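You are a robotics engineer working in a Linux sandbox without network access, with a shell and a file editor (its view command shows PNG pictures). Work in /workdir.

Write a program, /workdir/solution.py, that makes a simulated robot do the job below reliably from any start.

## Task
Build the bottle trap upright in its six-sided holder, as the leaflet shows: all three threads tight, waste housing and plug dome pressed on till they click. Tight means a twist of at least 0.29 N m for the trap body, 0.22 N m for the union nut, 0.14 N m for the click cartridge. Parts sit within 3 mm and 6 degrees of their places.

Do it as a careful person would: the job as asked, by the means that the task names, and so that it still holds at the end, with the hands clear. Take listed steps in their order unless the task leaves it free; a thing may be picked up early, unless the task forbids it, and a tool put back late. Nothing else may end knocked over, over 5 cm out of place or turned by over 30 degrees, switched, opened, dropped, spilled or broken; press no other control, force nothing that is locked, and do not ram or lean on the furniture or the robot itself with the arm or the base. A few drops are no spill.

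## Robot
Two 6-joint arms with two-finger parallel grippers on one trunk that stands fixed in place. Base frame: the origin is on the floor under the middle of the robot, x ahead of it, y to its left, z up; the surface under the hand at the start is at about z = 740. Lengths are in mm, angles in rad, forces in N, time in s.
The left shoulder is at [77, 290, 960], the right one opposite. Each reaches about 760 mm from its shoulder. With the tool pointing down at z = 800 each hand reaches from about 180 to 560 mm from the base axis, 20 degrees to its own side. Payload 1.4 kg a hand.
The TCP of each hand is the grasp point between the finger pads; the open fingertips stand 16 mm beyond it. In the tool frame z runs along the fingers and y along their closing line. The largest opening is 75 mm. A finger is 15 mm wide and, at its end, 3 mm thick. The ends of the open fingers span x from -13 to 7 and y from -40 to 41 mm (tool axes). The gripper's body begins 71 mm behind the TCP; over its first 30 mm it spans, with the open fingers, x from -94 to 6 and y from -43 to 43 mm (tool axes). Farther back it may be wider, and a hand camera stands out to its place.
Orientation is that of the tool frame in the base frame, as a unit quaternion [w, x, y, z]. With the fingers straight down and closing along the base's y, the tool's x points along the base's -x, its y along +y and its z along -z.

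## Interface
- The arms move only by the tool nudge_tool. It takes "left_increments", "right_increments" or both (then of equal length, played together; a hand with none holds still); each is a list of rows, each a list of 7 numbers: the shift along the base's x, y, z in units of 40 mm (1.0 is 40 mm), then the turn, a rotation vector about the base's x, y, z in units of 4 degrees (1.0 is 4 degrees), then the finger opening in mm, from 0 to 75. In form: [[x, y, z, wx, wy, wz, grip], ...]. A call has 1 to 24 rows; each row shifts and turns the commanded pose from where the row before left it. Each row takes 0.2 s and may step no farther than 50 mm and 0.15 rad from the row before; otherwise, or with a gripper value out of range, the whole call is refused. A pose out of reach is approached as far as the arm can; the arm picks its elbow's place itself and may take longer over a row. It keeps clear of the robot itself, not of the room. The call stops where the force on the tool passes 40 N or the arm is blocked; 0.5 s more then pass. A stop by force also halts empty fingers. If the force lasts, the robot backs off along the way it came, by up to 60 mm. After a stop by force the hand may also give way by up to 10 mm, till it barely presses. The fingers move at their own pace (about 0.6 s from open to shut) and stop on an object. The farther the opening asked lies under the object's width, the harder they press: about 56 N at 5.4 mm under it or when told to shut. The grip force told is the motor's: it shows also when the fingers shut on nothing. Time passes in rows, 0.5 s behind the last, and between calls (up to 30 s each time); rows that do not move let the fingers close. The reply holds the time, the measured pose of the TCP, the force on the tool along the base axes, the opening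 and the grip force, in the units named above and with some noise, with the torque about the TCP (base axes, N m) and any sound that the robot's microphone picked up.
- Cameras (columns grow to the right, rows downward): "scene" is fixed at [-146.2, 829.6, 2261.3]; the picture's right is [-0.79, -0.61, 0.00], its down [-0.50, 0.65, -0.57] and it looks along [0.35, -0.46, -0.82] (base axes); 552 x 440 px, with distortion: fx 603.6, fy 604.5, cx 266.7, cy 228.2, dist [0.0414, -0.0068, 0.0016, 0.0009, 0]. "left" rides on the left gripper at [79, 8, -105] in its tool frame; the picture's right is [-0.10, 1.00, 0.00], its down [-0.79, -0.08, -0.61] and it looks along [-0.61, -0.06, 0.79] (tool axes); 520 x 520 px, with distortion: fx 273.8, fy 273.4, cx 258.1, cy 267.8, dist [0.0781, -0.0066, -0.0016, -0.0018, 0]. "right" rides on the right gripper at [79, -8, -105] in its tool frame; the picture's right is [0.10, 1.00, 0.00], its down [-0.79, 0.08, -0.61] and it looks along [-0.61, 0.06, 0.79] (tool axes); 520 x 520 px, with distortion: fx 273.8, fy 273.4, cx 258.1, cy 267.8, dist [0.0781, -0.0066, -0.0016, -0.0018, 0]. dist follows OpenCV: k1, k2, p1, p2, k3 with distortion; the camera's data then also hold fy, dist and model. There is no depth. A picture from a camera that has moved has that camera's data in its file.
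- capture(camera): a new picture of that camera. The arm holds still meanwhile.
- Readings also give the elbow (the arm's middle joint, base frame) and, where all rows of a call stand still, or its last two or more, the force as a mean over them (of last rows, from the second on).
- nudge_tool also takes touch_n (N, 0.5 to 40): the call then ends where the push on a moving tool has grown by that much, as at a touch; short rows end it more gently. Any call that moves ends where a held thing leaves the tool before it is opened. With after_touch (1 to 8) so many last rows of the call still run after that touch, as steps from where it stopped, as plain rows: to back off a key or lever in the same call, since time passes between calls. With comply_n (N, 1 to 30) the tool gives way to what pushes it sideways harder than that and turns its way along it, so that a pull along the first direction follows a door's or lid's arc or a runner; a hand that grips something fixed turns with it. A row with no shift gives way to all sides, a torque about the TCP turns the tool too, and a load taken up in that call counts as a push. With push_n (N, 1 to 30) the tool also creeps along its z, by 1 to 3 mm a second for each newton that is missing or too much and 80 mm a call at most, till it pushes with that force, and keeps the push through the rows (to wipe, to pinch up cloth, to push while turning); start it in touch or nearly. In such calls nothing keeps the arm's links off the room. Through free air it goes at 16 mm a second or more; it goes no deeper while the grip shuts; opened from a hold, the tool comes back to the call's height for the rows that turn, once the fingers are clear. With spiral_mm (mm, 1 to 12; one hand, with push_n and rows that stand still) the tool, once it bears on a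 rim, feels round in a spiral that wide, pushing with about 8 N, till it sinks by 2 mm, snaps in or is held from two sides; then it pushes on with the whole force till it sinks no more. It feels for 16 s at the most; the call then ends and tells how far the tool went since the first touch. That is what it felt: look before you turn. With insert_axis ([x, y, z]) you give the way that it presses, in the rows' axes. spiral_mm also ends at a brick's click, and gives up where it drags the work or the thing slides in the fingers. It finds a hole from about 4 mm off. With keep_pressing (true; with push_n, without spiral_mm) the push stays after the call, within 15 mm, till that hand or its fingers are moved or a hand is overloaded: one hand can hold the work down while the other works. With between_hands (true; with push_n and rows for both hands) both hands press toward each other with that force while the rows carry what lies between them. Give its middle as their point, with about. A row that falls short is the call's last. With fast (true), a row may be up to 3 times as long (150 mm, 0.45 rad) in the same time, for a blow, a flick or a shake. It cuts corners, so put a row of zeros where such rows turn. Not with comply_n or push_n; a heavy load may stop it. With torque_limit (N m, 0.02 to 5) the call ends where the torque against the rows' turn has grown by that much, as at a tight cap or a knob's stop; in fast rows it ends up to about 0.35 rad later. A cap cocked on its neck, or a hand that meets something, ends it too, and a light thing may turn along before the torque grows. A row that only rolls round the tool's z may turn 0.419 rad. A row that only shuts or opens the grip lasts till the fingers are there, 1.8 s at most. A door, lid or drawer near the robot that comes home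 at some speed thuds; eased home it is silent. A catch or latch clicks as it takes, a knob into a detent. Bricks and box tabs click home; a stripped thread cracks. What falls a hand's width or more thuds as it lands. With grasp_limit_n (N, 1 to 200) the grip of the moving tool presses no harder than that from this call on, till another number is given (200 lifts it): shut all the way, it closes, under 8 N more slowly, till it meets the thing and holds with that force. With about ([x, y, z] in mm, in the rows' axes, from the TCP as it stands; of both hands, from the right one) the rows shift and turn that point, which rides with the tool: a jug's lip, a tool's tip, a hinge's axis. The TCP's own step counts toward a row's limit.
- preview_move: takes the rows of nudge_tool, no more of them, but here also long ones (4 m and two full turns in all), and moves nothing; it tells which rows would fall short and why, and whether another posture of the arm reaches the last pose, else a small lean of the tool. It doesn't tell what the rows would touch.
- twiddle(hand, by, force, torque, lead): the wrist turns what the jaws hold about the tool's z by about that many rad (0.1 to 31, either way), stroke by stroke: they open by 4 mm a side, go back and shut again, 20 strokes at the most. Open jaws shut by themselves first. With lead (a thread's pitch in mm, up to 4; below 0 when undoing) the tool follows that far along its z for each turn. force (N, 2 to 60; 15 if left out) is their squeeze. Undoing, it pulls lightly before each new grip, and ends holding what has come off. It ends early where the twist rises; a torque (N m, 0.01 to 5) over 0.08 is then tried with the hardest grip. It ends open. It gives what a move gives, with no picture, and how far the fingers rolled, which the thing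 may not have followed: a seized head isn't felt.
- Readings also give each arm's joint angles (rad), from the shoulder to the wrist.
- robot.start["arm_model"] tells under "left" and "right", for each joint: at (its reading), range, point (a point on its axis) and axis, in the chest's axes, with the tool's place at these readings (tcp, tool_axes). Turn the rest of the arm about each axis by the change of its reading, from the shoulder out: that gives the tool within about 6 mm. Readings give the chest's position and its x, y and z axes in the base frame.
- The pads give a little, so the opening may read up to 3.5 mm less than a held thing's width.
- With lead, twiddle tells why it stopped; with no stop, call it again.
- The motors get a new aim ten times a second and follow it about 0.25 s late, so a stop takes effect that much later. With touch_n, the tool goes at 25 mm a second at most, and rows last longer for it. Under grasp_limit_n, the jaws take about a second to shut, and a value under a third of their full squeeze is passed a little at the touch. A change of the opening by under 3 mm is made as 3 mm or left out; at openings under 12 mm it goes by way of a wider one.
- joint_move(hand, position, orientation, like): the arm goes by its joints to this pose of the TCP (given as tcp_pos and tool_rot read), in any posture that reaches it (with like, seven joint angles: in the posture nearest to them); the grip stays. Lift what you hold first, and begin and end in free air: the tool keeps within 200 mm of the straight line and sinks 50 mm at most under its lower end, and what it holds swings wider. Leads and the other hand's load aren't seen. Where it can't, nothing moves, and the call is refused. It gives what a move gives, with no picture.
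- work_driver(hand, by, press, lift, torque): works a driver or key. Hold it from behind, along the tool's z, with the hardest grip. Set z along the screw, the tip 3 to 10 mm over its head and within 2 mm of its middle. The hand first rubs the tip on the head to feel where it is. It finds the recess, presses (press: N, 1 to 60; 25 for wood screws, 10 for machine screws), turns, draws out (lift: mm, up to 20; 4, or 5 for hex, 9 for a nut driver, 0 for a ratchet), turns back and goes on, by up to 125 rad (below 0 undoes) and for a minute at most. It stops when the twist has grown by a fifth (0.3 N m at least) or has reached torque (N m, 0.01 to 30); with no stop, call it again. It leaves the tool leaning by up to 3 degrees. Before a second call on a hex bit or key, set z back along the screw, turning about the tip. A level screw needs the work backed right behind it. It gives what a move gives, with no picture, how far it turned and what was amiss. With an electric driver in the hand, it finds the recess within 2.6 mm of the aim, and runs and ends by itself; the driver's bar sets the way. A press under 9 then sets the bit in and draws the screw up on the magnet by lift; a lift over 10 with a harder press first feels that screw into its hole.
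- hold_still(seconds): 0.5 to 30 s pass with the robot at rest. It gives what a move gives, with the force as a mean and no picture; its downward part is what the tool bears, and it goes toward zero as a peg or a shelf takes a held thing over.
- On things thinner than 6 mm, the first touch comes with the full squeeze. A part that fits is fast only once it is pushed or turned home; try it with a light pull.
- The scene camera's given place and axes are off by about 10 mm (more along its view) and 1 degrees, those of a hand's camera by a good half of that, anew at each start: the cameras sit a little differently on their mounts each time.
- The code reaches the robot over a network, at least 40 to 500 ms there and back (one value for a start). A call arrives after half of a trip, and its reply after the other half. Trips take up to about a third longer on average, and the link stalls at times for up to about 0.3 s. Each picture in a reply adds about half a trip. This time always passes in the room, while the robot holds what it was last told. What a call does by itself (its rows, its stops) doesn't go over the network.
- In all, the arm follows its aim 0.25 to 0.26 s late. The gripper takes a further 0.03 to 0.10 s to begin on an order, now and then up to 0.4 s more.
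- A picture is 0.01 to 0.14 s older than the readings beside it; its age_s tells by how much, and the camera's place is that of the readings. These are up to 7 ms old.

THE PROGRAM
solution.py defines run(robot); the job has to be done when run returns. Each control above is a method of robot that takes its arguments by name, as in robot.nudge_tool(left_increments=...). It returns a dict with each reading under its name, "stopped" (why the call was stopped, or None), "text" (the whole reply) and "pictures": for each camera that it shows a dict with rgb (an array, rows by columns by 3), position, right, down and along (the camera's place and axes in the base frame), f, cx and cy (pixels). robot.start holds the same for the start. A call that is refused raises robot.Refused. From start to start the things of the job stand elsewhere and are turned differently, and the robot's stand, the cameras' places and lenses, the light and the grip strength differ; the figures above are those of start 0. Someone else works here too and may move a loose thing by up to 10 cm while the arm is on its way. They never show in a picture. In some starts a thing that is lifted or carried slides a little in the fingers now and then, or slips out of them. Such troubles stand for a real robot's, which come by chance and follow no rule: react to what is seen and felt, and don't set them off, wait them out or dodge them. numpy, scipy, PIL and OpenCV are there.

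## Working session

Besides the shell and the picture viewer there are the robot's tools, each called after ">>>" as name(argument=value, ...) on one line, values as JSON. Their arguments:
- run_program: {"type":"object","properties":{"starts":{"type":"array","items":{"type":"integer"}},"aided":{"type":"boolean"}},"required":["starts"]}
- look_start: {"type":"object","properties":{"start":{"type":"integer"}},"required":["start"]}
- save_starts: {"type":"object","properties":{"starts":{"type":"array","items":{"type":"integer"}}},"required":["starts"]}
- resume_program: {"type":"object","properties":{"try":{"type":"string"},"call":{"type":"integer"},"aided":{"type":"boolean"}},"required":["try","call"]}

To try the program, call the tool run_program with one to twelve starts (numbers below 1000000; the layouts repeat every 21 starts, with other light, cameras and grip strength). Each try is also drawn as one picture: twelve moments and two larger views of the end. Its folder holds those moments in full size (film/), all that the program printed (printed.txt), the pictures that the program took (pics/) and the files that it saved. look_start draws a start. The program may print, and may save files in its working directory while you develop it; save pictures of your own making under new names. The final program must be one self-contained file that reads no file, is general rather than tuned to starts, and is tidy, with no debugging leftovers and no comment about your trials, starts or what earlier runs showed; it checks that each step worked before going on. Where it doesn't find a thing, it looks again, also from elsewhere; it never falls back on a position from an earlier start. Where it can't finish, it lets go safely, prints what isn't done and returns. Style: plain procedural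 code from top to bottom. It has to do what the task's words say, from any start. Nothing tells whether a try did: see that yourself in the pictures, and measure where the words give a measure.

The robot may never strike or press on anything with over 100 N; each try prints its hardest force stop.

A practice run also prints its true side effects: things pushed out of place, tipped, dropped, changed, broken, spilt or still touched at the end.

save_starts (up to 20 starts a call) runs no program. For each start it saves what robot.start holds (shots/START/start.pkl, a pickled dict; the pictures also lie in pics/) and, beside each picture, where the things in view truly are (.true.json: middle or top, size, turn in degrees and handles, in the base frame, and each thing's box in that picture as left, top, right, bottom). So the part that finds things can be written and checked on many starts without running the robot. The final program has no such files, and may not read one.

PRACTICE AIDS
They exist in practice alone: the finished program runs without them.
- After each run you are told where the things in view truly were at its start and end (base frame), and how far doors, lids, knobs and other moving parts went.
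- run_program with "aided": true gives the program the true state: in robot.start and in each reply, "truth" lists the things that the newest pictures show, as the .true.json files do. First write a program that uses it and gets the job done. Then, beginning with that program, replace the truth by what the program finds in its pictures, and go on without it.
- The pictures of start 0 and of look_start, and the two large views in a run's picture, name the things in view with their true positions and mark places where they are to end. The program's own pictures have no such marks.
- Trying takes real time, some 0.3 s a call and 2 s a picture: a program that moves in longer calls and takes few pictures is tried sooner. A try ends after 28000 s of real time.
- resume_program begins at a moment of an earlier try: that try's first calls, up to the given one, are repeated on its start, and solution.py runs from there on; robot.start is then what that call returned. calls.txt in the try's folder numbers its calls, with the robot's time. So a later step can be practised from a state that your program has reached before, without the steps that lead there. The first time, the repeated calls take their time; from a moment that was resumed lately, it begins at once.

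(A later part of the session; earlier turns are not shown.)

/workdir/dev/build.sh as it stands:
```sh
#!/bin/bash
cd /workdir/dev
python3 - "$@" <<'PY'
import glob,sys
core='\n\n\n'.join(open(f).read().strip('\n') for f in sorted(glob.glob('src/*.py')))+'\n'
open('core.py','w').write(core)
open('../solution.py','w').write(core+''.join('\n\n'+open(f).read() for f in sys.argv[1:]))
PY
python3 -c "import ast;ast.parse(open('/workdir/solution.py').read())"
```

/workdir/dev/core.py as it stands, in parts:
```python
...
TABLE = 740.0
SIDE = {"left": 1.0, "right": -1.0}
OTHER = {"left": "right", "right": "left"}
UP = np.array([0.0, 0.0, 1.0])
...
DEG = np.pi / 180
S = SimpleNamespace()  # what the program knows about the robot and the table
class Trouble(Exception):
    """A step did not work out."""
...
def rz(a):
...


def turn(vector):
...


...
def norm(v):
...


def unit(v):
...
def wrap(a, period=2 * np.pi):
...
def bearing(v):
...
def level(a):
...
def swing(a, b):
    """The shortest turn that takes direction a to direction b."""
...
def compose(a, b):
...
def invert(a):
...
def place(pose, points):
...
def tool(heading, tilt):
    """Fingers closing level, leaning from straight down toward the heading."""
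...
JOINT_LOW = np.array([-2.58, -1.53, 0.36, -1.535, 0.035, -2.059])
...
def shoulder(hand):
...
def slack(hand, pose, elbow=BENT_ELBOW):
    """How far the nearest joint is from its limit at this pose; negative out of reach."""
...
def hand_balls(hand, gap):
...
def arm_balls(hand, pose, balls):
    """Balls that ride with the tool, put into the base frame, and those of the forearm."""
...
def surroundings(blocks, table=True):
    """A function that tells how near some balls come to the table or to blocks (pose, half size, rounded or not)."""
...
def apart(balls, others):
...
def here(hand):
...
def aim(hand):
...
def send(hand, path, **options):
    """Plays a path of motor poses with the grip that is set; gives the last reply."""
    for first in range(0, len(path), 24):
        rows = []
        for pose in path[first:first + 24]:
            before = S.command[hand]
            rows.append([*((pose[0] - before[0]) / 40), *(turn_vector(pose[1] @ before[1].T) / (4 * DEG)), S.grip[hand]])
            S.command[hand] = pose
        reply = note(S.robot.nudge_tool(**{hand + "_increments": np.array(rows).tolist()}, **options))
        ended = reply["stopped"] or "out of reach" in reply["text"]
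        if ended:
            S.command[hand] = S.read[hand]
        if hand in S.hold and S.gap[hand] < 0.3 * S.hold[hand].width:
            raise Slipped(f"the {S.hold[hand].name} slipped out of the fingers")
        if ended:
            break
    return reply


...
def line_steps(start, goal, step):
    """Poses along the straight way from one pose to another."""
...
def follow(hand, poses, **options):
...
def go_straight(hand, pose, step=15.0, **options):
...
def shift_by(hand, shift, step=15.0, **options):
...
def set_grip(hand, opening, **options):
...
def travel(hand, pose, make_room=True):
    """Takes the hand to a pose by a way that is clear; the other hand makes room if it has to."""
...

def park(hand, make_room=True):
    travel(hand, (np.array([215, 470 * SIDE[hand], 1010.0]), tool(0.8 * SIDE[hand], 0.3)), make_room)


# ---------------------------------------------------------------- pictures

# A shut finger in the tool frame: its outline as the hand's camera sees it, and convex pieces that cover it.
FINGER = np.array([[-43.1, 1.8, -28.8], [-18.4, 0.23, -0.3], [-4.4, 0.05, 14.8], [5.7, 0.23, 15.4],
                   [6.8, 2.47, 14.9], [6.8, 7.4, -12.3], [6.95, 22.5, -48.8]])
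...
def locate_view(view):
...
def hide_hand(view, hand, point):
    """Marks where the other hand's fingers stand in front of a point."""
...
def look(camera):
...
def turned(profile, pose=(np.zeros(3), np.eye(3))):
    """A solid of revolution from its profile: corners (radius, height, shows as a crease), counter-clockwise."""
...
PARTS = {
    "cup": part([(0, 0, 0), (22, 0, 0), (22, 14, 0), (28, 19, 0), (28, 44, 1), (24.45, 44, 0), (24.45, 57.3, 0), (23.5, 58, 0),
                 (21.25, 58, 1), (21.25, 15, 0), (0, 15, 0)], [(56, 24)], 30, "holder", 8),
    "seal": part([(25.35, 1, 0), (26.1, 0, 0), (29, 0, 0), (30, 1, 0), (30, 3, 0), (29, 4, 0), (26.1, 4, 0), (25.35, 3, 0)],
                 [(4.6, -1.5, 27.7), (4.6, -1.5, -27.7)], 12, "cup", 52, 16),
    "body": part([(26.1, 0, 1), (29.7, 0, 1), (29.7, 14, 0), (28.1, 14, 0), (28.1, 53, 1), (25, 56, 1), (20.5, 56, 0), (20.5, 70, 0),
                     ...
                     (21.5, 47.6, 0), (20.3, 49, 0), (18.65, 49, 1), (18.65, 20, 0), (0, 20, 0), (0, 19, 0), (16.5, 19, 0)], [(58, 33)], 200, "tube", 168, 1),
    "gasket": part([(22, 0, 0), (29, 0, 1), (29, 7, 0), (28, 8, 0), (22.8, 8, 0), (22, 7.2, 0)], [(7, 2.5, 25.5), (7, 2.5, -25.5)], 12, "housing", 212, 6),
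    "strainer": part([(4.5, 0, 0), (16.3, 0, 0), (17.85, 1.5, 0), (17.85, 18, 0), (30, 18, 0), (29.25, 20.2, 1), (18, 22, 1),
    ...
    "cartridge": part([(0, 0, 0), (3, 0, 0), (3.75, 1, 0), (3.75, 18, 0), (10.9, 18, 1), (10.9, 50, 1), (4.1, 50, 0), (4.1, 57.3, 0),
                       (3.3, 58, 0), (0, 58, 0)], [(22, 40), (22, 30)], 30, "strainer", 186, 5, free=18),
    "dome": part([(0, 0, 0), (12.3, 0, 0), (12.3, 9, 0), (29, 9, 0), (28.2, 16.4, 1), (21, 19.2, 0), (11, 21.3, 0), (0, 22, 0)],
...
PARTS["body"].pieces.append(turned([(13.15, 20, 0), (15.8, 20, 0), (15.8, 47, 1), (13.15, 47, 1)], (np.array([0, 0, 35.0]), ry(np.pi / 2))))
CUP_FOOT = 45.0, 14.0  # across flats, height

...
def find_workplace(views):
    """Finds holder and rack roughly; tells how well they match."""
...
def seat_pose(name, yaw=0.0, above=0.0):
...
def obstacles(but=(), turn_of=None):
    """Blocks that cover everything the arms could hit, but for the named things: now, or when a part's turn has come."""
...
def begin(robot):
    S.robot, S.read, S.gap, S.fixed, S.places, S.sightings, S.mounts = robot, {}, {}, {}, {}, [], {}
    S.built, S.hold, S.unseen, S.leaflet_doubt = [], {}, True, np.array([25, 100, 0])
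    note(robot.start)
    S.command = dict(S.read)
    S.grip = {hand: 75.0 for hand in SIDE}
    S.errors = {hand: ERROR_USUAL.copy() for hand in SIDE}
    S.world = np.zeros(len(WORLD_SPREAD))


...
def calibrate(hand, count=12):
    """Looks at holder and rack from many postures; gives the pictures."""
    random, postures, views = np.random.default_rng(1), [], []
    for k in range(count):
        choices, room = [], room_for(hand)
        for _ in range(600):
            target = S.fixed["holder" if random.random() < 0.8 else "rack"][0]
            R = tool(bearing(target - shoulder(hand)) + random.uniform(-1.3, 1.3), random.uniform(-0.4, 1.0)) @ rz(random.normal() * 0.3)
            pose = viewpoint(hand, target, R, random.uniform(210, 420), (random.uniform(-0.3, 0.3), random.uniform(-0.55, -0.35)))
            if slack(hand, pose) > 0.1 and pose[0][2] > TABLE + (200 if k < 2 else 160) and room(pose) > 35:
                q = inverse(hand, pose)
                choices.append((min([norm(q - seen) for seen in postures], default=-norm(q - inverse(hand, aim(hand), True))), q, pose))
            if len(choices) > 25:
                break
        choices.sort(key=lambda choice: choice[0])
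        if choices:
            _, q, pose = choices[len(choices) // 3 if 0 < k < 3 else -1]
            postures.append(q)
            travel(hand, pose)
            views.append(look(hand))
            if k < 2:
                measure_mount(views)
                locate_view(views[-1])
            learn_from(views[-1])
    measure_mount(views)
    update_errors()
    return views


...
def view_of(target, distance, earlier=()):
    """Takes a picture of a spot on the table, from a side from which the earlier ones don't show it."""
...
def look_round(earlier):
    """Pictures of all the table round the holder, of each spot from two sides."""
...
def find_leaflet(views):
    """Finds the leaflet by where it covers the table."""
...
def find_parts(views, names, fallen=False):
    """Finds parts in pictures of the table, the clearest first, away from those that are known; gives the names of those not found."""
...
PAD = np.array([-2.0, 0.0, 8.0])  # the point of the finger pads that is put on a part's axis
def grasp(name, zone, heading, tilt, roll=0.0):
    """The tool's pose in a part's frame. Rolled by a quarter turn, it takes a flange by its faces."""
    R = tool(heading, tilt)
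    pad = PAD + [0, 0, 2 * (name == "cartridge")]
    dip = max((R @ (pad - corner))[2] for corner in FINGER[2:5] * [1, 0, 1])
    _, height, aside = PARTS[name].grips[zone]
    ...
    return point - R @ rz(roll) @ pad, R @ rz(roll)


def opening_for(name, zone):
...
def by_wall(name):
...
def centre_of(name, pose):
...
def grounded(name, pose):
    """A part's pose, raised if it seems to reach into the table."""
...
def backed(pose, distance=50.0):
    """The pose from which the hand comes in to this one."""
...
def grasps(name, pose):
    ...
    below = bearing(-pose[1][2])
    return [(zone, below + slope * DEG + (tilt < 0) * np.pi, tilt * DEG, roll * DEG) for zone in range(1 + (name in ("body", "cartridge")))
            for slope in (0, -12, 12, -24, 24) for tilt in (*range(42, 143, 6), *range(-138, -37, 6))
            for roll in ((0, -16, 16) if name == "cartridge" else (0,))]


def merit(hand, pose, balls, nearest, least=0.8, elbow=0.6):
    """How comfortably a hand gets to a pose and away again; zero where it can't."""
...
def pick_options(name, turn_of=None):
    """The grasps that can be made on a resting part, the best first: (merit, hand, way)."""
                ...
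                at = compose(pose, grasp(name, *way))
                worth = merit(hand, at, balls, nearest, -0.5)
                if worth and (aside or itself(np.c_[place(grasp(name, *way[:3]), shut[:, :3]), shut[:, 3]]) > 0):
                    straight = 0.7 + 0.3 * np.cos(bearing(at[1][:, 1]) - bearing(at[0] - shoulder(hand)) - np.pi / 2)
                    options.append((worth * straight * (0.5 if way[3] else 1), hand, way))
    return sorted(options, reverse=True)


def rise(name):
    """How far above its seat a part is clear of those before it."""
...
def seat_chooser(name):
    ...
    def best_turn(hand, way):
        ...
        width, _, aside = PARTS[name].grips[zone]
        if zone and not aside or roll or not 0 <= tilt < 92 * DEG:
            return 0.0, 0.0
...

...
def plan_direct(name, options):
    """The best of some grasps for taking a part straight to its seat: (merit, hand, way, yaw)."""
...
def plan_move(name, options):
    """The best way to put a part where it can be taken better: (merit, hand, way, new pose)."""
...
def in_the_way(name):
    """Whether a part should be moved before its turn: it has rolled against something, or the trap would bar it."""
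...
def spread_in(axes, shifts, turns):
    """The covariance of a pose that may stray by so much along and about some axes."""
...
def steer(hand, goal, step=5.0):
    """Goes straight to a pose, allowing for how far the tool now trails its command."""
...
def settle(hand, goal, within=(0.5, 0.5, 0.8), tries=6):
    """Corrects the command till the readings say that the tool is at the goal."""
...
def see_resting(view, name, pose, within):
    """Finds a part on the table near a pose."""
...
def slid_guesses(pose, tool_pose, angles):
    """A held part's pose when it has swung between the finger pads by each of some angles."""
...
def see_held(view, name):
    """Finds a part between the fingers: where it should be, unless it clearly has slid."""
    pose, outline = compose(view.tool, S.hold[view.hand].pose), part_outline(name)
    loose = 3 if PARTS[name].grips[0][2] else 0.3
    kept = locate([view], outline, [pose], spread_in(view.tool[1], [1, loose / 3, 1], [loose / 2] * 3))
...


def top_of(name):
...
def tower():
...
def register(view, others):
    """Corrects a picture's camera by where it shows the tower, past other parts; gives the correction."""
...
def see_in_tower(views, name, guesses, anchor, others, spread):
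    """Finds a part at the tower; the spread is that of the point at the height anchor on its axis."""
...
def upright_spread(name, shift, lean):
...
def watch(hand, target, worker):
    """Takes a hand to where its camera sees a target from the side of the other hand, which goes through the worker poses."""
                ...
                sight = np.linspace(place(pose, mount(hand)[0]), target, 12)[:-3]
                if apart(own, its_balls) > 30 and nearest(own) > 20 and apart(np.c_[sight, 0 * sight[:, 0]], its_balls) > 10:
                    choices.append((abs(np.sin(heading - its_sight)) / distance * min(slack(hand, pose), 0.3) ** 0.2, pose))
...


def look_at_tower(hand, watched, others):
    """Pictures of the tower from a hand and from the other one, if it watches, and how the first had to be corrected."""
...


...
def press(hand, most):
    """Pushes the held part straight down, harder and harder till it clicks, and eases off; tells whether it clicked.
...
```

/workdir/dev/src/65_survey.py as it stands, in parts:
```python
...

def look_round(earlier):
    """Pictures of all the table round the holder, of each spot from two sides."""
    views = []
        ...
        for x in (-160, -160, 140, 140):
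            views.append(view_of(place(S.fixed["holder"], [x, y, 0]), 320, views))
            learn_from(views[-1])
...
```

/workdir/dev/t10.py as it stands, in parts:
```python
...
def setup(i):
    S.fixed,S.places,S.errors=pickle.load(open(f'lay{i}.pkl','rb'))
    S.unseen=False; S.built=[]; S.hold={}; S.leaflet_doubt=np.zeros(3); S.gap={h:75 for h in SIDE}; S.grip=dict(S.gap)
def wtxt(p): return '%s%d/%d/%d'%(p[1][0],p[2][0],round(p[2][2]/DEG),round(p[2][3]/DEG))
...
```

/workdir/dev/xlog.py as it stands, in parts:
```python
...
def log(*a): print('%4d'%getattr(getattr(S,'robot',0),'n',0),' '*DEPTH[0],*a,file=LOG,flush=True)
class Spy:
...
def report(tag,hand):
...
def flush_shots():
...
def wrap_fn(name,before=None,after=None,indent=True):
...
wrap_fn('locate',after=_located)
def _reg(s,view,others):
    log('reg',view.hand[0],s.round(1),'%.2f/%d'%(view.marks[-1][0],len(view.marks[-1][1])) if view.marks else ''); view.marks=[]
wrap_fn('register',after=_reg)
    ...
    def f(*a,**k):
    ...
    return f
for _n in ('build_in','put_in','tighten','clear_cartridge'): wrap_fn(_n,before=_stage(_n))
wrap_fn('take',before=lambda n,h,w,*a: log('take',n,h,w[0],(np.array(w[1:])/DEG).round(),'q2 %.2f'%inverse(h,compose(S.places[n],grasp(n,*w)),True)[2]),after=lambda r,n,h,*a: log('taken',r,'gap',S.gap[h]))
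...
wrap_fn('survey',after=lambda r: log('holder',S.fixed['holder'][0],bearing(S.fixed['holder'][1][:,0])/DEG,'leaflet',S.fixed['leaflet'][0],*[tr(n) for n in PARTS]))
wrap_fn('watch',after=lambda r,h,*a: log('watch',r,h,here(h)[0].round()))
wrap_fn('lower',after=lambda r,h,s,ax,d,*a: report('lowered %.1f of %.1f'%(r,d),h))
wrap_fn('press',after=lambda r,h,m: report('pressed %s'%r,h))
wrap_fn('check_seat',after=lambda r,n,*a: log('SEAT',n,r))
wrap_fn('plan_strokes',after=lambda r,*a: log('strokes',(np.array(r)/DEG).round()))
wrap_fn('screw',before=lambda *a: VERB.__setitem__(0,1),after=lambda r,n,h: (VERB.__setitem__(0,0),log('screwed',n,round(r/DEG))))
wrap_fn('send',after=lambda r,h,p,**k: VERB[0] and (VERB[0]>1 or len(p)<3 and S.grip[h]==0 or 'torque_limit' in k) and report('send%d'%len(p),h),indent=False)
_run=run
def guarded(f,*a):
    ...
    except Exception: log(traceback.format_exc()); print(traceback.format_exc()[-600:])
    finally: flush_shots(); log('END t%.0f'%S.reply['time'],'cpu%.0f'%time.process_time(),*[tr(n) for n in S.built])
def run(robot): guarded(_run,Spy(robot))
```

View /workdir/dev/a.png

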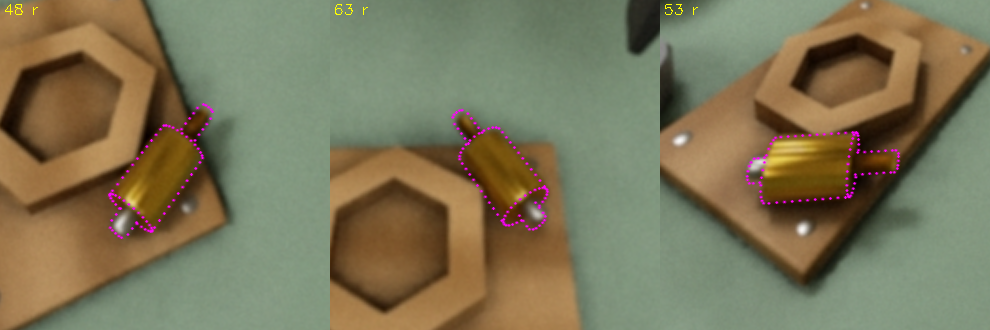

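```bash
cd /workdir/dev; cat > sub.py <<'E'
def sub(f,a,b,n=1):
    s=open('src/'+f).read(); assert s.count(a)>=1,(f,a); open('src/'+f,'w').write(s.replace(a,b) if n==0 else s.replace(a,b,n))
def refn(f,name,new):
    """replace a top-level function"""
    import re
    s=open('src/'+f).read(); m=re.search(r'^def %s\(.*?(?=^\S|\Z)'%name,s[:],re.S|re.M)
    i=s.index('def %s('%name); j=i+4
    m=re.search(r'\n\n\n(?=\S)',s[i:]); j=i+m.start() if m else len(s.rstrip('\n'))
    open('src/'+f,'w').write(s[:i]+new.strip('\n')+s[j:])
E
python3 - <<'E'
exec(open('sub.py').read())
sub('46_parts.py','[(22, 40), (22, 30)], 30','[(22, 40), (22, 30), (22, 36)], 30')
sub('70_grasp.py','''pad = PAD + [0, 0, 2 * (name == "cartridge")]''','''pad = PAD + [0, 0, (2, 2, 5)[zone] * (name == "cartridge")]''')
sub('70_grasp.py','''    return [(zone, below + slope * DEG + (tilt < 0) * np.pi, tilt * DEG, roll * DEG) for zone in range(1 + (name in ("body", "cartridge")))
''','''    zones = [zone for zone, grip in enumerate(PARTS[name].grips) if not grip[2]]
    return [(zone, below + slope * DEG + (tilt < 0) * np.pi, tilt * DEG, roll * DEG) for zone in zones
''')
sub('70_grasp.py','''(0.5 if way[3] else 1)''','''(0.5 if way[3] or zone > 1 else 1)''')
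sub('70_grasp.py','''        if zone and not aside or roll or not 0 <= tilt < 92 * DEG:''','''        if zone and not aside or roll or not 0 <= tilt < (45 if name in CLICKS else 92) * DEG:''')
sub('46_parts.py','''CUP_FOOT = 45.0''','''CLICKS = "housing", "dome"
CUP_FOOT = 45.0''')
# moving
sub('30_move.py','''        if ended:
            break
    return reply''','''        if "other arm" in reply["text"] and S.watcher == OTHER[hand]:
            park(S.watcher, False)
            return send(hand, line_steps(S.command[hand], path[-1], 5), **options)
        if ended:
            break
    return reply''')
refn('30_move.py','park','''
def park(hand, make_room=True):
    pose = np.array([215, 470 * SIDE[hand], 1010.0]), tool(0.8 * SIDE[hand], 0.3)
    if S.watcher == hand:
        S.watcher = None
    if norm(aim(hand)[0] - pose[0]) > 25:
        travel(hand, pose, make_room)
''')
sub('60_cal.py','''S.built, S.hold, S.unseen, S.leaflet_doubt = [], {}, True, np.array([25, 100, 0])''','''S.built, S.hold, S.watcher, S.unseen, S.leaflet_doubt = [], {}, None, True, np.array([25, 100, 0])''')
# handling
sub('75_handle.py','''loose = 3 if PARTS[name].grips[0][2] else 0.3''','''loose = 3 if by_wall(name) else 0.3''')
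sub('75_handle.py','''apart(own, its_balls) > 30 and''','''apart(own, its_balls) > 45 and''')
sub('75_handle.py','''            travel(hand, pose)
            return True
    return False
''','''            travel(hand, pose)
            S.watcher = hand
            return
    park(hand)
''')
refn('75_handle.py','look_at_tower','''
def look_at_tower(hand, others):
    """Pictures of the tower from a hand and from the other one, if it watches, and how the first had to be corrected."""
    views = [look(hand)]
    if S.watcher == OTHER[hand]:
        views.append(look(S.watcher))
        hide_hand(views[1], hand, S.fixed["holder"][0])
    return views, [register(view, others) for view in views][0]
''')
refn('75_handle.py','line_up','''
def line_up(name, hand, yaw, hover, within, looks):
    """Steers the held part, by what the cameras show, till it hovers over the one that it goes on.

    Gives the tool's pose at which the part's foot would be level with that one's top, and true over it.
    """
    mate = PARTS[name].mate
    base, carried = dict(tower())[mate], None
    for trial in range(looks):
        pose = compose(here(hand), carried or S.hold[hand].pose)
        views, shift = look_at_tower(hand, [(name, pose)])
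        pose = pose if carried else (pose[0] + shift, pose[1])
        loose = mate in ("tube", "cartridge") and not carried
        lower = see_in_tower(views, mate, [base], top_of(mate), [(name, pose)], upright_spread(mate, *((2.5, 2) if loose else (0.8, 0.5))))
        if carried:
            upper = see_in_tower(views, name, [pose], 0, [(mate, lower.pose)], upright_spread(name, 1.2, 0.7))
        else:
            upper = see_in_tower(views, name, slid_guesses(pose, views[0].tool, (0, -5, 5)), 0, [(mate, lower.pose)],
                                 spread_in(views[0].tool[1], [5, 2, 5], [1, 3, 1]))
        if min(lower.support, upper.support) < 0.22:
            raise Trouble(f"the {name} doesn't show over the {mate}")
        base, carried = lower.pose, compose(invert(here(hand)), upper.pose)
        R = base[1] @ rz(yaw) if name == "cup" else swing(upper.pose[1][:, 2], base[1][:, 2] if mate == "tube" else UP) @ upper.pose[1]
        goal, axis = compose((lower.point, R), invert(carried)), R[:, 2]
        miss = (upper.point - lower.point - hover * axis) @ R
        if trial == looks - 1 or trial and norm(miss[:2]) < within and abs(miss[2]) < 0.3 * hover + 0.5:
            break
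        above = goal[0] + (hover if trial else 9) * axis, goal[1]
        steer(hand, above)
        settle(hand, above, (within, within, 1.5))
    return goal, axis
''')
E
cat > src/85_screw.py <<'E'
# ---------------------------------------------------------------- screwing

# For each thread: its pitch, its turns, the twist that is asked, and the one that is aimed at, as the readings are rough.
THREADS = {"body": (3.0, 2, 0.29, 0.47), "nut": (3.0, 2, 0.22, 0.43), "cartridge": (1.25, 4, 0.14, 0.28)}


def close_in(hand, pose, others=()):
    """Takes the open hand to a pose at the tower, guided by its camera; gives how far off the arm is there."""
    travel(hand, backed(pose, 40))
    shift = -register(look(hand), others)
    go_straight(hand, (pose[0] + shift, pose[1]), 8)
    shift = -register(look(hand), others)
    settle(hand, (pose[0] + shift, pose[1]))
    return shift


def brace(hand):
    """Holds the housing by its neck, from the side, so that it can't turn along."""
    foot, R = S.places["housing"][0], None
    for aside in np.arange(50, -11, -5) * DEG:
        R = tool(bearing(foot - shoulder(hand)) - SIDE[hand] * aside, 90 * DEG)
        pose = foot - 2 * UP - 11 * R[:, 2], R
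        if min(slack(hand, pose), slack(hand, backed(pose, 40))) > 0.12:
            break
    S.grip[hand] = 70.0
    close_in(hand, pose)
    set_grip(hand, 0, grasp_limit_n=200)
    if abs(S.gap[hand] - 41) > 4:
        raise Trouble("the housing isn't held by its neck")


def let_loose(hand, opening, strained=True):
    """Takes the strain off the arm, opens the fingers and draws them back."""
    if strained:
        go_straight(hand, here(hand))
    set_grip(hand, opening)
    go_straight(hand, backed(aim(hand)), 10)


def stroke_pose(name, foot, heading, tilt):
    return compose((foot + UP, np.eye(3)), grasp(name, 0, heading, tilt))


def plan_strokes(name, foot, hand, opening):
    """The lean and the first and last heading for long strokes round a part."""
    nearest, plans = surroundings(obstacles([name])), []
    balls = hand_balls(hand, opening)
    its_balls = arm_balls(OTHER[hand], here(OTHER[hand]), hand_balls(OTHER[hand], 70))
    for tilt in (0, 12, 22, 30, 37, 45, 52, 60, 68, 76):
        run = 0
        for heading in bearing(foot - shoulder(hand)) + np.arange(-110, 111, 5) * DEG:
            pose = stroke_pose(name, foot, heading, tilt * DEG)
            own = arm_balls(hand, pose, balls)
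            fine = min(slack(hand, pose), slack(hand, backed(pose, 40)) + 0.04) > 0.1 and nearest(own) > -0.5 and apart(own, its_balls) > 6
            run = run + 1 if fine else 0
            plans.append((min(run, 25) + 0.05 * run - 0.15 * abs(tilt - 22), tilt * DEG, heading, run - 1))
    _, tilt, first, steps = max(plans)
    if steps < 5:
        raise Trouble(f"no room to turn the {name}")
    spare = max(steps - 24, 0) * 2.5 * DEG
    return tilt, first - spare, first - steps * 5 * DEG + spare


def screw(name, hand):
    """Turns a part down its thread, stroke by stroke, till the twist shows that it is tight; gives how far it turned."""
    pitch, turns, asked, wanted = THREADS[name]
    foot, width, length = S.places[name][0], PARTS[name].grips[0][0], turns * 2 * np.pi
    S.grip[hand] = opening = 40.0 if name == "cartridge" else 72.0
    tilt, first, last = plan_strokes(name, foot, hand, opening)
    foot = foot + close_in(hand, stroke_pose(name, foot, (first + last) / 2, tilt))
    foot = foot + aim(hand)[0] - here(hand)[0]
    turned_by, idle, twists, best, careful = 0.0, [], [0, 0], 0.0, 0

    def heading():
        return first + wrap(bearing(-aim(hand)[1][:, 0]) - first)

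    def turn_to(goal, step, lift=0.0, **options):
        start = heading()
        angles = np.linspace(start, goal, int(abs(goal - start) / (step * DEG)) + 2)[1:]
        sunk = np.minimum(turned_by + np.maximum(start - angles, 0), length) * pitch / (2 * np.pi)
        lifts = lift * (np.arange(len(angles)) < len(angles) - 2)
        reply = follow(hand, [stroke_pose(name, foot + z * UP, angle, tilt) for angle, z in zip(angles, lifts - sunk)], **options)
        return reply, start - heading()

    while best < wanted and turned_by < length + 1.2 * 2 * np.pi:
        if S.grip[hand] or heading() < last + 0.5 * DEG:
            set_grip(hand, opening)
            if "out of reach" in turn_to(first, 6.5, 2.5)[0]["text"]:
                first = heading() - 4 * DEG
                turn_to(first, 6.5)
            set_grip(hand, 0, grasp_limit_n=200)
            if abs(S.gap[hand] - width + 1) > 4:
                let_loose(hand, opening)
                raise Trouble(f"the {name} isn't between the fingers")
        if careful:
            reply, angle = turn_to(heading() - 1.5 * DEG, 2)
            twists.append(reply[hand + "_torque"][2] - np.median(idle or [0.07]))
            best, careful = max(best, np.mean(twists[-3:])), 4 if twists[-1] > 0.5 * asked else careful - 1
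        else:
            near_end = turned_by + first - last > length - np.pi / 2
            reply, angle = turn_to(last, 2.5 if near_end else 5, torque_limit=0.5 * wanted)
            careful = 4 if reply["stopped"] or reply[hand + "_torque"][2] > np.median(idle or [0.07]) + asked else 0
            idle += [reply[hand + "_torque"][2]] * (not careful and not near_end)
        turned_by += angle
        if "out of reach" in reply["text"]:
            last = heading() + 4 * DEG
        if first - last < 15 * DEG:
            break
    let_loose(hand, opening)
    if best < asked + 0.04:
        raise Trouble(f"the {name} doesn't get tight")
    return turned_by
E
cat > src/90_steps.py <<'E'
# ---------------------------------------------------------------- the steps of the job

def loose_parts():
    return [name for name in PARTS if name not in S.built and name not in [held.name for held in S.hold.values()]]


def survey():
    """Learns the arms' errors and where everything is."""
    for hand in SIDE:
        park(hand)
    if not any(find_workplace([look("scene")]) > 0.4 for _ in range(3)):
        raise Trouble("the holder isn't to be seen")
    views = []
    for hand in SIDE:
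        views += calibrate(hand)
        park(hand)
    views += look_round(views)
    for view in views:
        locate_view(view)
    find_leaflet(views)
    missing = find_parts(views, list(PARTS))
    if missing:
        views += look_round(views)
        missing = find_parts(views, missing) and find_parts(views, missing, fallen=True)
    if missing:
        raise Trouble(f"not found: {', '.join(missing)}")
    S.unseen = False


def rise_clear(hand):
    """Draws a hand back and up from the table."""
    for _ in range(4):
        pose = backed(aim(hand), 40)
        if aim(hand)[0][2] < TABLE + 130 and slack(hand, pose, JOINT_LOW[2]) > 0.02:
            go_straight(hand, pose)


def find_again(name, near, fallen=False):
    """Looks for a part that isn't where it was: close by, then farther round, then on all the table."""
    S.places.pop(name, None)
    for hand in SIDE:
        rise_clear(hand)
    S.unseen, near, views = True, np.array([*near[:2], TABLE]), []
    for spots in ([near] * 2, [near + 110 * level(a) for a in np.arange(4) * np.pi / 2]):
        for spot in spots:
            views.append(view_of(spot, 300, views))
        if not find_parts(views, [name], fallen):
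            break
    else:
        views += look_round(views)
        if name in find_parts(views, loose_parts(), fallen=True):
            raise Trouble(f"the {name} isn't to be found")
    S.unseen = False


def take(name, hand, way):
    """Picks a resting part up; tells whether that worked, and else notes where the part now is."""
    hold, (width, _, aside) = grasp(name, *way), PARTS[name].grips[way[0]]
    park(OTHER[hand])
    S.grip[hand], S.watcher = opening_for(name, way[0]), None
    travel(hand, backed(compose(grounded(name, S.places[name]), hold)))
    for within in (14, 4, 4, 4):
        before = S.places[name]
        fit = see_resting(look(hand), name, before, within)
        if fit.support < (0.3 if within > 4 else 0.15):
            find_again(name, centre_of(name, before))
            return False
        S.places[name], goal = fit.pose, compose(fit.pose, hold)
        if within > 4:
            balls, nearest = hand_balls(hand, S.grip[hand]), surroundings(obstacles([name]))
            if not merit(hand, compose(grounded(name, fit.pose), hold), balls, nearest, -2.5, 0.5):
                return False
            go_straight(hand, backed(goal, 30))
            go_straight(hand, goal, 10)
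        settle(hand, goal)
        if within == 4 and norm(fit.pose[0] - before[0]) < 2:
            break
    seen = compose(invert(here(hand)), fit.pose)[0]
    set_grip(hand, 0, grasp_limit_n=12 if aside else PARTS[name].squeeze)
    if not max(width - 5, 1.2) < S.gap[hand] < width + 4:
        let_loose(hand, opening_for(name, way[0]))
        return False
    at, R = invert(hold if aside else grasp(name, *way[:3]))
    S.hold[hand] = SimpleNamespace(name=name, way=way, width=min(width, S.gap[hand]), rest=S.places.pop(name), pose=(np.array([seen[0], at[1], seen[2]]), R))
    shift_by(hand, 15 * UP, 8)
    go_straight(hand, backed(aim(hand), 40))
    view = look(hand)
    fit = see_held(view, name)
    if fit.support > 0.33 and not way[3]:
        S.hold[hand].pose = compose(invert(view.tool), fit.pose)
    return True


def let_go(hand, pose, strained=True):
    """Opens the fingers on a part that will rest at a pose, and draws them back."""
    held = S.hold.pop(hand)
    S.places[held.name] = pose
    let_loose(hand, 14 if by_wall(held.name) else opening_for(held.name, held.way[0]), strained)


def put_down(hand, pose):
    """Sets the held part down on the table."""
    name = S.hold[hand].name
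    at, R = compose(pose, invert(S.hold[hand].pose))
    park(OTHER[hand])
    travel(hand, (at + 40 * UP, R))
    start = at + 10 * UP, R
    go_straight(hand, start, 8)
    settle(hand, start)
    lower(hand, start, UP, 14, 8)
    let_go(hand, pose)
    fit = see_resting(look(hand), name, pose, 20)
    if fit.support > 0.33:
        S.places[name] = fit.pose


def shift_part(name):
    """Puts a part where there is room to take it well; tells whether that worked."""
    options = pick_options(name)
    plan = plan_move(name, options) if options else (0,)
    if not plan[0]:
        raise Trouble(f"the {name} is out of reach")
    _, hand, way, pose = plan
    if take(name, hand, way):
        put_down(hand, pose)
        return True
    return False


def fetch(name):
    """Takes a part in such a way that it can be put in its place; gives the hand and the part's turn there."""
    shifts = 0
    for _ in range(8):
        worth, *plan = plan_direct(name, pick_options(name))
        if worth <= (0.3, 0.1, 0.0)[min(shifts, 2)]:
            shifts += shift_part(name)
        elif take(name, *plan[:2]):
            return plan[0], plan[2]
    raise Trouble(f"the {name} can't be picked up")


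def put_in(name, hand, yaw):
    """Brings the held part over the one that it goes on and lowers it till it rests there; a ring stays just above, to be dropped."""
    part = PARTS[name]
    top = top_of(part.mate) + (PARTS[part.mate].seat if part.mate in PARTS else 0)
    above, depth = max(rise(name), top - part.seat) + 20, top - part.seat - part.let_go
    at, R = compose(seat_pose(name, yaw, above), invert(S.hold[hand].pose))
    travel(hand, (at + 14 * UP, R))
    go_straight(hand, (at, R), 5)
    down = at - (above - part.let_go) * UP, R
    watch(OTHER[hand], place(S.fixed["holder"], top * UP), [(at, R), down, backed(down)])
    if depth < 0:
        line_up(name, hand, yaw, -depth, 0.55, 10)
        return
    for trial in range(7):
        (at, R), axis = line_up(name, hand, yaw, 7, 0.8, 4)
        start = at + 2 * axis + 0.9 * (trial > 1) * level(2.4 * trial), R
        steer(hand, start, 3)
        settle(hand, start)
        if lower(hand, start, axis, depth + 2, 2 + part.free) > depth - 1:
            return
        steer(hand, (start[0] + 8 * axis, R))
    raise Trouble(f"the {name} doesn't go on the {part.mate}")


def see_seated(name, hand):
    """Measures a part in the tower: the fit, with how far it is off its place and how it leans. A ring may hang askew."""
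    part, pose = PARTS[name], S.places[name]
    guesses, anchor = [pose], part.height / 2
    if by_wall(name):
        hang = PARTS[part.mate].seat + PARTS[part.mate].height - part.seat - 0.5
        guesses += [(pose[0] + hang / 2 * UP + low, turn(np.cross(UP, low) * hang / (2 * part.grips[0][2])) @ pose[1])
                    for low in map(level, np.arange(12) * np.pi / 6)]
    views, _ = look_at_tower(hand, [(name, pose)])
    fit = see_in_tower(views, name, guesses, anchor, [], upright_spread(name, *((1, 1.5) if by_wall(name) else (3, 2))))
    fit.miss, fit.lean = fit.point - place(seat_pose(name), anchor * UP), fit.pose[1][:, 2] * [1, 1, 0]
    return fit


def nudge_ring(name, low):
    """Pushes a ring that hangs askew in from its low side, with one open finger, so that its high side drops."""
    nearest, choices = surroundings(obstacles([name])), []
    for hand in SIDE:
        for aside in np.array([60, 75, 90, 105, 120, -60, -75, -90, -105, -120]) * DEG:
            for tilt in (12, 30, 45, 60):
                R = tool(bearing(low) + aside, tilt * DEG)
                pose = seat_pose(name)[0] + 2 * UP - R @ PAD, R
                choices.append((merit(hand, pose, hand_balls(hand, 75), nearest) * np.sin(aside) ** 4, hand, pose))
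    worth, hand, pose = max(choices, key=lambda choice: choice[0])
    if not worth:
        raise Trouble(f"the {name} hangs askew, out of reach")
    park(OTHER[hand])
    S.grip[hand], S.watcher = 75.0, None
    close_in(hand, pose, [(name, S.places[name])])
    push = -(39.5 - PARTS[name].radius + 0.5) * pose[1][:, 1] * np.sign(pose[1][:, 1] @ low)
    shift_by(hand, push, 1.5)
    shift_by(hand, -push, 3)
    go_straight(hand, backed(aim(hand)), 10)
    return hand


def check_seat(name, hand, above=0.0):
    """Makes sure that a part sits at most so far over its place, looking again from elsewhere if it doesn't seem to."""
    for trial in range(4):
        fit = see_seated(name, hand)
        askew = norm(fit.lean) > (3 if by_wall(name) else 6) * DEG
        if fit.support > 0.25 and fit.miss[2] < above + 2.7 and norm(fit.miss[:2]) < 5 and not askew:
            return
        if fit.support > 0.4 and askew and by_wall(name):
            hand = nudge_ring(name, unit(fit.lean))
        else:
            rise_clear(hand)
            hand = OTHER[hand]
            watch(hand, centre_of(name, S.places[name]), [aim(OTHER[hand])])
    raise Trouble(f"the {name} doesn't sit in its place")


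def tighten(name):
    """Screws a part tight with the nearer hand."""
    near = min(SIDE, key=lambda hand: norm(S.fixed["holder"][0] - shoulder(hand)))
    S.watcher = None
    park(OTHER[near])
    if name == "cartridge":
        park(near)
        brace(OTHER[near])
    turned_by = screw(name, near)
    if name == "cartridge":
        let_loose(OTHER[near], 70)
    S.places[name] = seat_pose(name)[0], rz(-turned_by) @ S.places[name][1]
    check_seat(name, near)


def make_way():
    """Moves the later parts that can't stay where they are."""
    for name in loose_parts()[1:]:
        for _ in range(4):
            if not in_the_way(name) or shift_part(name):
                break


def put_back():
    """Takes what the hands hold back to where it lay."""
    for hand in list(S.hold):
        shift_by(hand, 0 * UP)
        put_down(hand, S.hold[hand].rest)


def build_in(name):
    """Does one step of the leaflet."""
    for _ in range(5):
        try:
            make_way()
            hand, yaw = fetch(name)
            put_in(name, hand, yaw)
            break
        except Slipped as slip:
            print(slip)
            hand, held = S.hold.popitem()
            find_again(held.name, here(hand)[0], fallen=True)
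    else:
        raise Trouble(f"the {name} keeps slipping")
    if name in CLICKS and not any(press(hand, most) for most in (28, 34)):
        raise Trouble(f"the {name} doesn't click")
    above = PARTS[name].let_go * (name in THREADS)
    let_go(hand, seat_pose(name, yaw, above), not by_wall(name))
    S.built.append(name)
    check_seat(name, hand, above)
    if name in THREADS:
        tighten(name)


def run(robot):
    begin(robot)
    try:
        survey()
        for name in PARTS:
            build_in(name)
        for hand in SIDE:
            park(hand)
    except (Trouble, robot.Refused) as trouble:
        print(f"Stopped: {trouble}. Not done: {', '.join(name for name in PARTS if name not in S.built)}")
E
python3 - <<'E'
exec(open('sub.py').read())
sub('46_parts.py','12, "cup", 52, 16)','12, "cup", 52, 17)')
sub('46_parts.py','12, "housing", 212, 6)','12, "housing", 212, 7.5)')
s=open('xlog.py').read()
s=s.replace("for _n in ('build_in','put_in','tighten','clear_cartridge')","for _n in ('build_in','put_in','tighten','shift_part','check_seat')")
s=s.replace("wrap_fn('check_seat',after=lambda r,n,*a: log('SEAT',n,r))","wrap_fn('see_seated',after=lambda f,n,*a: log('SEAT',n,'%.2f'%f.support,f.miss.round(1),(f.lean[:2]/DEG).round(1)))\nwrap_fn('nudge_ring',before=lambda n,l: log('NUDGE',n,l.round(2)))")
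s=s.replace("log('watch',r,h,","log('watch',S.watcher,")
s=s.replace("wrap_fn('plan_strokes',after=lambda r,*a: log('strokes',(np.array(r)/DEG).round()))","wrap_fn('plan_strokes',after=lambda r,*a: log('strokes',(np.array(r)/DEG).round()))")
s=s.replace("VERB[0] and (VERB[0]>1 or len(p)<3 and S.grip[h]==0 or 'torque_limit' in k) and report('send%d'%len(p),h)","VERB[0] and (VERB[0]>1 or len(p)<3 and S.grip[h]==0 and not k or 'torque_limit' in k) and report('send%d'%len(p),h)")
# record of readings and commands
s=s.replace("def _reg(s,view,others):\n","REC=[]\nwrap_fn('note',after=lambda r,*a: hasattr(S,'command') and REC.append(('n',S.robot.n,dict(S.read),dict(S.command),{h:(r[h+'_contact_force'],r[h+'_torque']) for h in SIDE})),indent=False)\ndef _reg(s,view,others):\n    REC.append(('r',S.robot.n,view.hand,s,view.marks[-1][0] if view.marks else 0,view.read))\n")
s=s.replace("finally: flush_shots();","finally: flush_shots(); pickle.dump(REC,open('rec.pkl','wb'));")
open('xlog.py','w').write(s)
E
export OMP_NUM_THREADS=1; ./build.sh xlog.py; sed -i 's/S.built=\[\];/S.built=[]; S.watcher=None;/' t10.py; (python3 t10.py 0 2 4 8 > o1.txt &  python3 t10.py 3 9 11 15 > o2.txt; wait); cat o1.txt o2.txt; python3 -m pyflakes core.py 2>&1 | head
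```

```text
0 cartridge[r685] (0.00|0.09)mvFAIL 0.00  7s
2 strainer[r713] (0.00|0.06)mvr1/68/90 0.95 l0/30/0; cartridge[r554] (0.00|0.97)mvl0/-54/0 0.44 l0/60/0 20s
4 cartridge[r584] (0.22|0.30)mvr2/-42/16 0.46 l0/60/0 13s
8 housing[r595] (0.00|1.00)mvl0/43/0 1.00 r0/30/0 8s
3 EARLY(cup) cartridge 0.29 r2/-90/16; body[r645] (0.15|0.29)mvr0/84/0 0.58 r0/48/0; housing[r707] (0.00|0.78)mvr0/61/0 1.00 r0/30/0 13s
9 EARLY(cup) cartridge 0.93 r0/120/0; body[r439] (0.17|0.99)mvl1/114/0 0.69 l0/48/0 11s
11 dome[r418] (0.00|1.00)mvr0/0/0 0.94 l0/37/0 11s
15 cartridge[r593] (0.00|0.78)mvr0/132/0 0.58 r0/78/0; dome[r314] (0.00|1.00)mvr0/-12/0 0.94 l0/37/0 20s
python3.13: No module named pyflakes
```

```bash
cd /workdir/dev; python3 - <<'E'
exec(open('sub.py').read())
refn('70_grasp.py','merit','''
def merit(hand, pose, balls, nearest, brush=0.0, elbow=0.6):
    """How comfortably a hand gets to a pose and away again, if it may seem to brush things by so much; zero where it can't."""
    ease = min(slack(hand, pose, elbow), 0.4)
    if ease < 0.03 or slack(hand, backed(pose), elbow) < 0.03:
        return 0.0
    room = min(nearest(arm_balls(hand, at, balls)) for at in (pose, backed(pose, 20), backed(pose)))
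    return np.interp(room, [-brush, 0, 0.8, 4], [0, 0.25 * (brush > 0), 0.6, 1]) * (ease / 0.4) ** 0.5 * (1 - 0.8 * abs(pose[1][2, 1]))
''')
sub('70_grasp.py','merit(hand, at, balls, nearest, -0.5)','merit(hand, at, balls, nearest, 2.5)')
sub('70_grasp.py','nearest, -0.5)','nearest, 4)')
sub('70_grasp.py','[0, 0.25 * (brush > 0), 0.6, 1]','[0, 0.3 * (brush > 0), 0.6, 1]')
sub('90_steps.py','nearest, -2.5, 0.5)','nearest, 4.5, 0.5)')
sub('90_steps.py','''            rise_clear(hand)
            hand = OTHER[hand]
            watch(hand, centre_of(name, S.places[name]), [aim(OTHER[hand])])''','''            hand = S.watcher or hand
            watch(OTHER[hand], centre_of(name, S.places[name]), [aim(hand)])''')
sub('90_steps.py','''    turned_by = screw(name, near)''','''    screw(name, near)''')
sub('90_steps.py','''rz(-turned_by) @ S.places[name][1]''','''S.places[name][1]''')
E
export OMP_NUM_THREADS=1; ./build.sh xlog.py; (python3 t10.py 0 2 4 7 > o1.txt &  python3 t10.py 3 5 20 15 > o2.txt; wait); cat o1.txt o2.txt; cat > undef.py <<'E'
import ast,builtins,sys,symtable
src=open('/workdir/dev/core.py').read(); top=symtable.symtable(src,'c','exec')
G={s.get_name() for s in top.get_symbols() if s.is_assigned() or s.is_imported() or s.is_namespace()}|set(dir(builtins)); used=set()
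def walk(t):
    for s in t.get_symbols():
        if s.is_global() and s.is_referenced():
            used.add(s.get_name())
            if s.get_name() not in G: print('undefined',s.get_name(),'in',t.get_name())
        if t.get_type()=='function' and s.is_local() and not s.is_referenced() and s.get_name() not in('_',) and not s.get_name().startswith('.') and not any(s.get_name() in c.get_identifiers() for c in t.get_children()): print('unused local',s.get_name(),'in',t.get_name())
    for c in t.get_children(): walk(c)
walk(top); print('unused globals',G-set(dir(builtins))-used)
E
python3 undef.py
```

```text
0 cartridge[r685] (0.00|0.07)mvr2/-42/16 0.44 r0/60/0 12s
2 strainer[r713] (0.00|0.06)mvr1/68/90 0.95 l0/30/0; cartridge[r554] (0.00|0.96)mvl0/-54/0 0.42 l0/60/0 29s
4 cartridge[r584] (0.20|0.28)mvr2/-42/16 0.71 l0/60/0 17s
7 body[r406] 0.36 l0/90/0; cartridge[r461] (0.00|0.96)mvr0/-78/0 0.50 r0/60/0; dome[r545] (0.00|1.00)mvr0/22/0 0.91 l0/37/0 10s
3 EARLY(cup) cartridge 0.27 r2/-96/0; body[r645] (0.14|0.29)mvr0/84/0 0.63 r0/48/0; housing[r707] (0.00|0.78)mvr0/61/0 1.00 r0/30/0 18s
5 EARLY(cup) strainer 1.00 r0/37/0; body[r299] 0.33 r0/66/0 15s
20 body[r551] (0.00|0.99)mvl1/132/0 0.48 r0/54/0; tube[r652] (0.00|1.00)mvl0/52/0 1.00 r0/30/0 20s
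15 cartridge[r593] (0.00|0.72)mvr0/132/0 0.58 r0/60/0; dome[r314] (0.00|1.00)mvr0/0/0 0.94 l0/37/0 29s
unused local gap in hand_balls
unused local hand in joint_steps
unused local random in find_way
unused local spread in find_way
unused local hand in hide_hand
unused local side in hide_hand
unused local outline in fit_pose
unused local colour in fit_pose
unused local clear in edge_maps
unused local outline in freeze
unused local pose in freeze
unused local pose in shifted
unused local heights in foot_edges
unused local offsets in find_plates
unused local middle in part_balls
unused local axes in part_balls
unused local size in part_balls
unused local eye in lambda
unused local sight in view_of
unused local earlier in look_round
unused local eye in leaflet_outline
unused local slope in leaflet_outline
unused local paints in paint_spots
unused local r in genexpr
unused local turns in rest_poses
unused local flip in rest_poses
unused local roll in rest_poses
unused local spot in ground_under
unused local ring in best_views
unused local leans in grasps
unused local below in grasps
unused local choose in plan_move
unused local flat in plan_move
unused local pose in slid_guesses
unused local pivot in slid_guesses
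unused local name in screens
unused local others in look_at_tower
unused local before in jacobian
unused local hang in see_seated
unused local trial in check_seat
unused globals {'rays', 'put_back', 'run'}
```

```bash
cd /workdir/dev; python3 - <<'E'
exec(open('sub.py').read())
sub('65_survey.py','def look_round(earlier):','def look_round(earlier=()):')
sub('65_survey.py','''of each spot from two sides."""''','''of each spot from two new sides."""''')
sub('65_survey.py','320, views))','320, [*earlier, *views]))')
sub('90_steps.py','''    views += look_round(views)
    for view in views:''','''    views += look_round()
    for view in views:''')
E
./build.sh xlog.py
```

```text
(no output)
```

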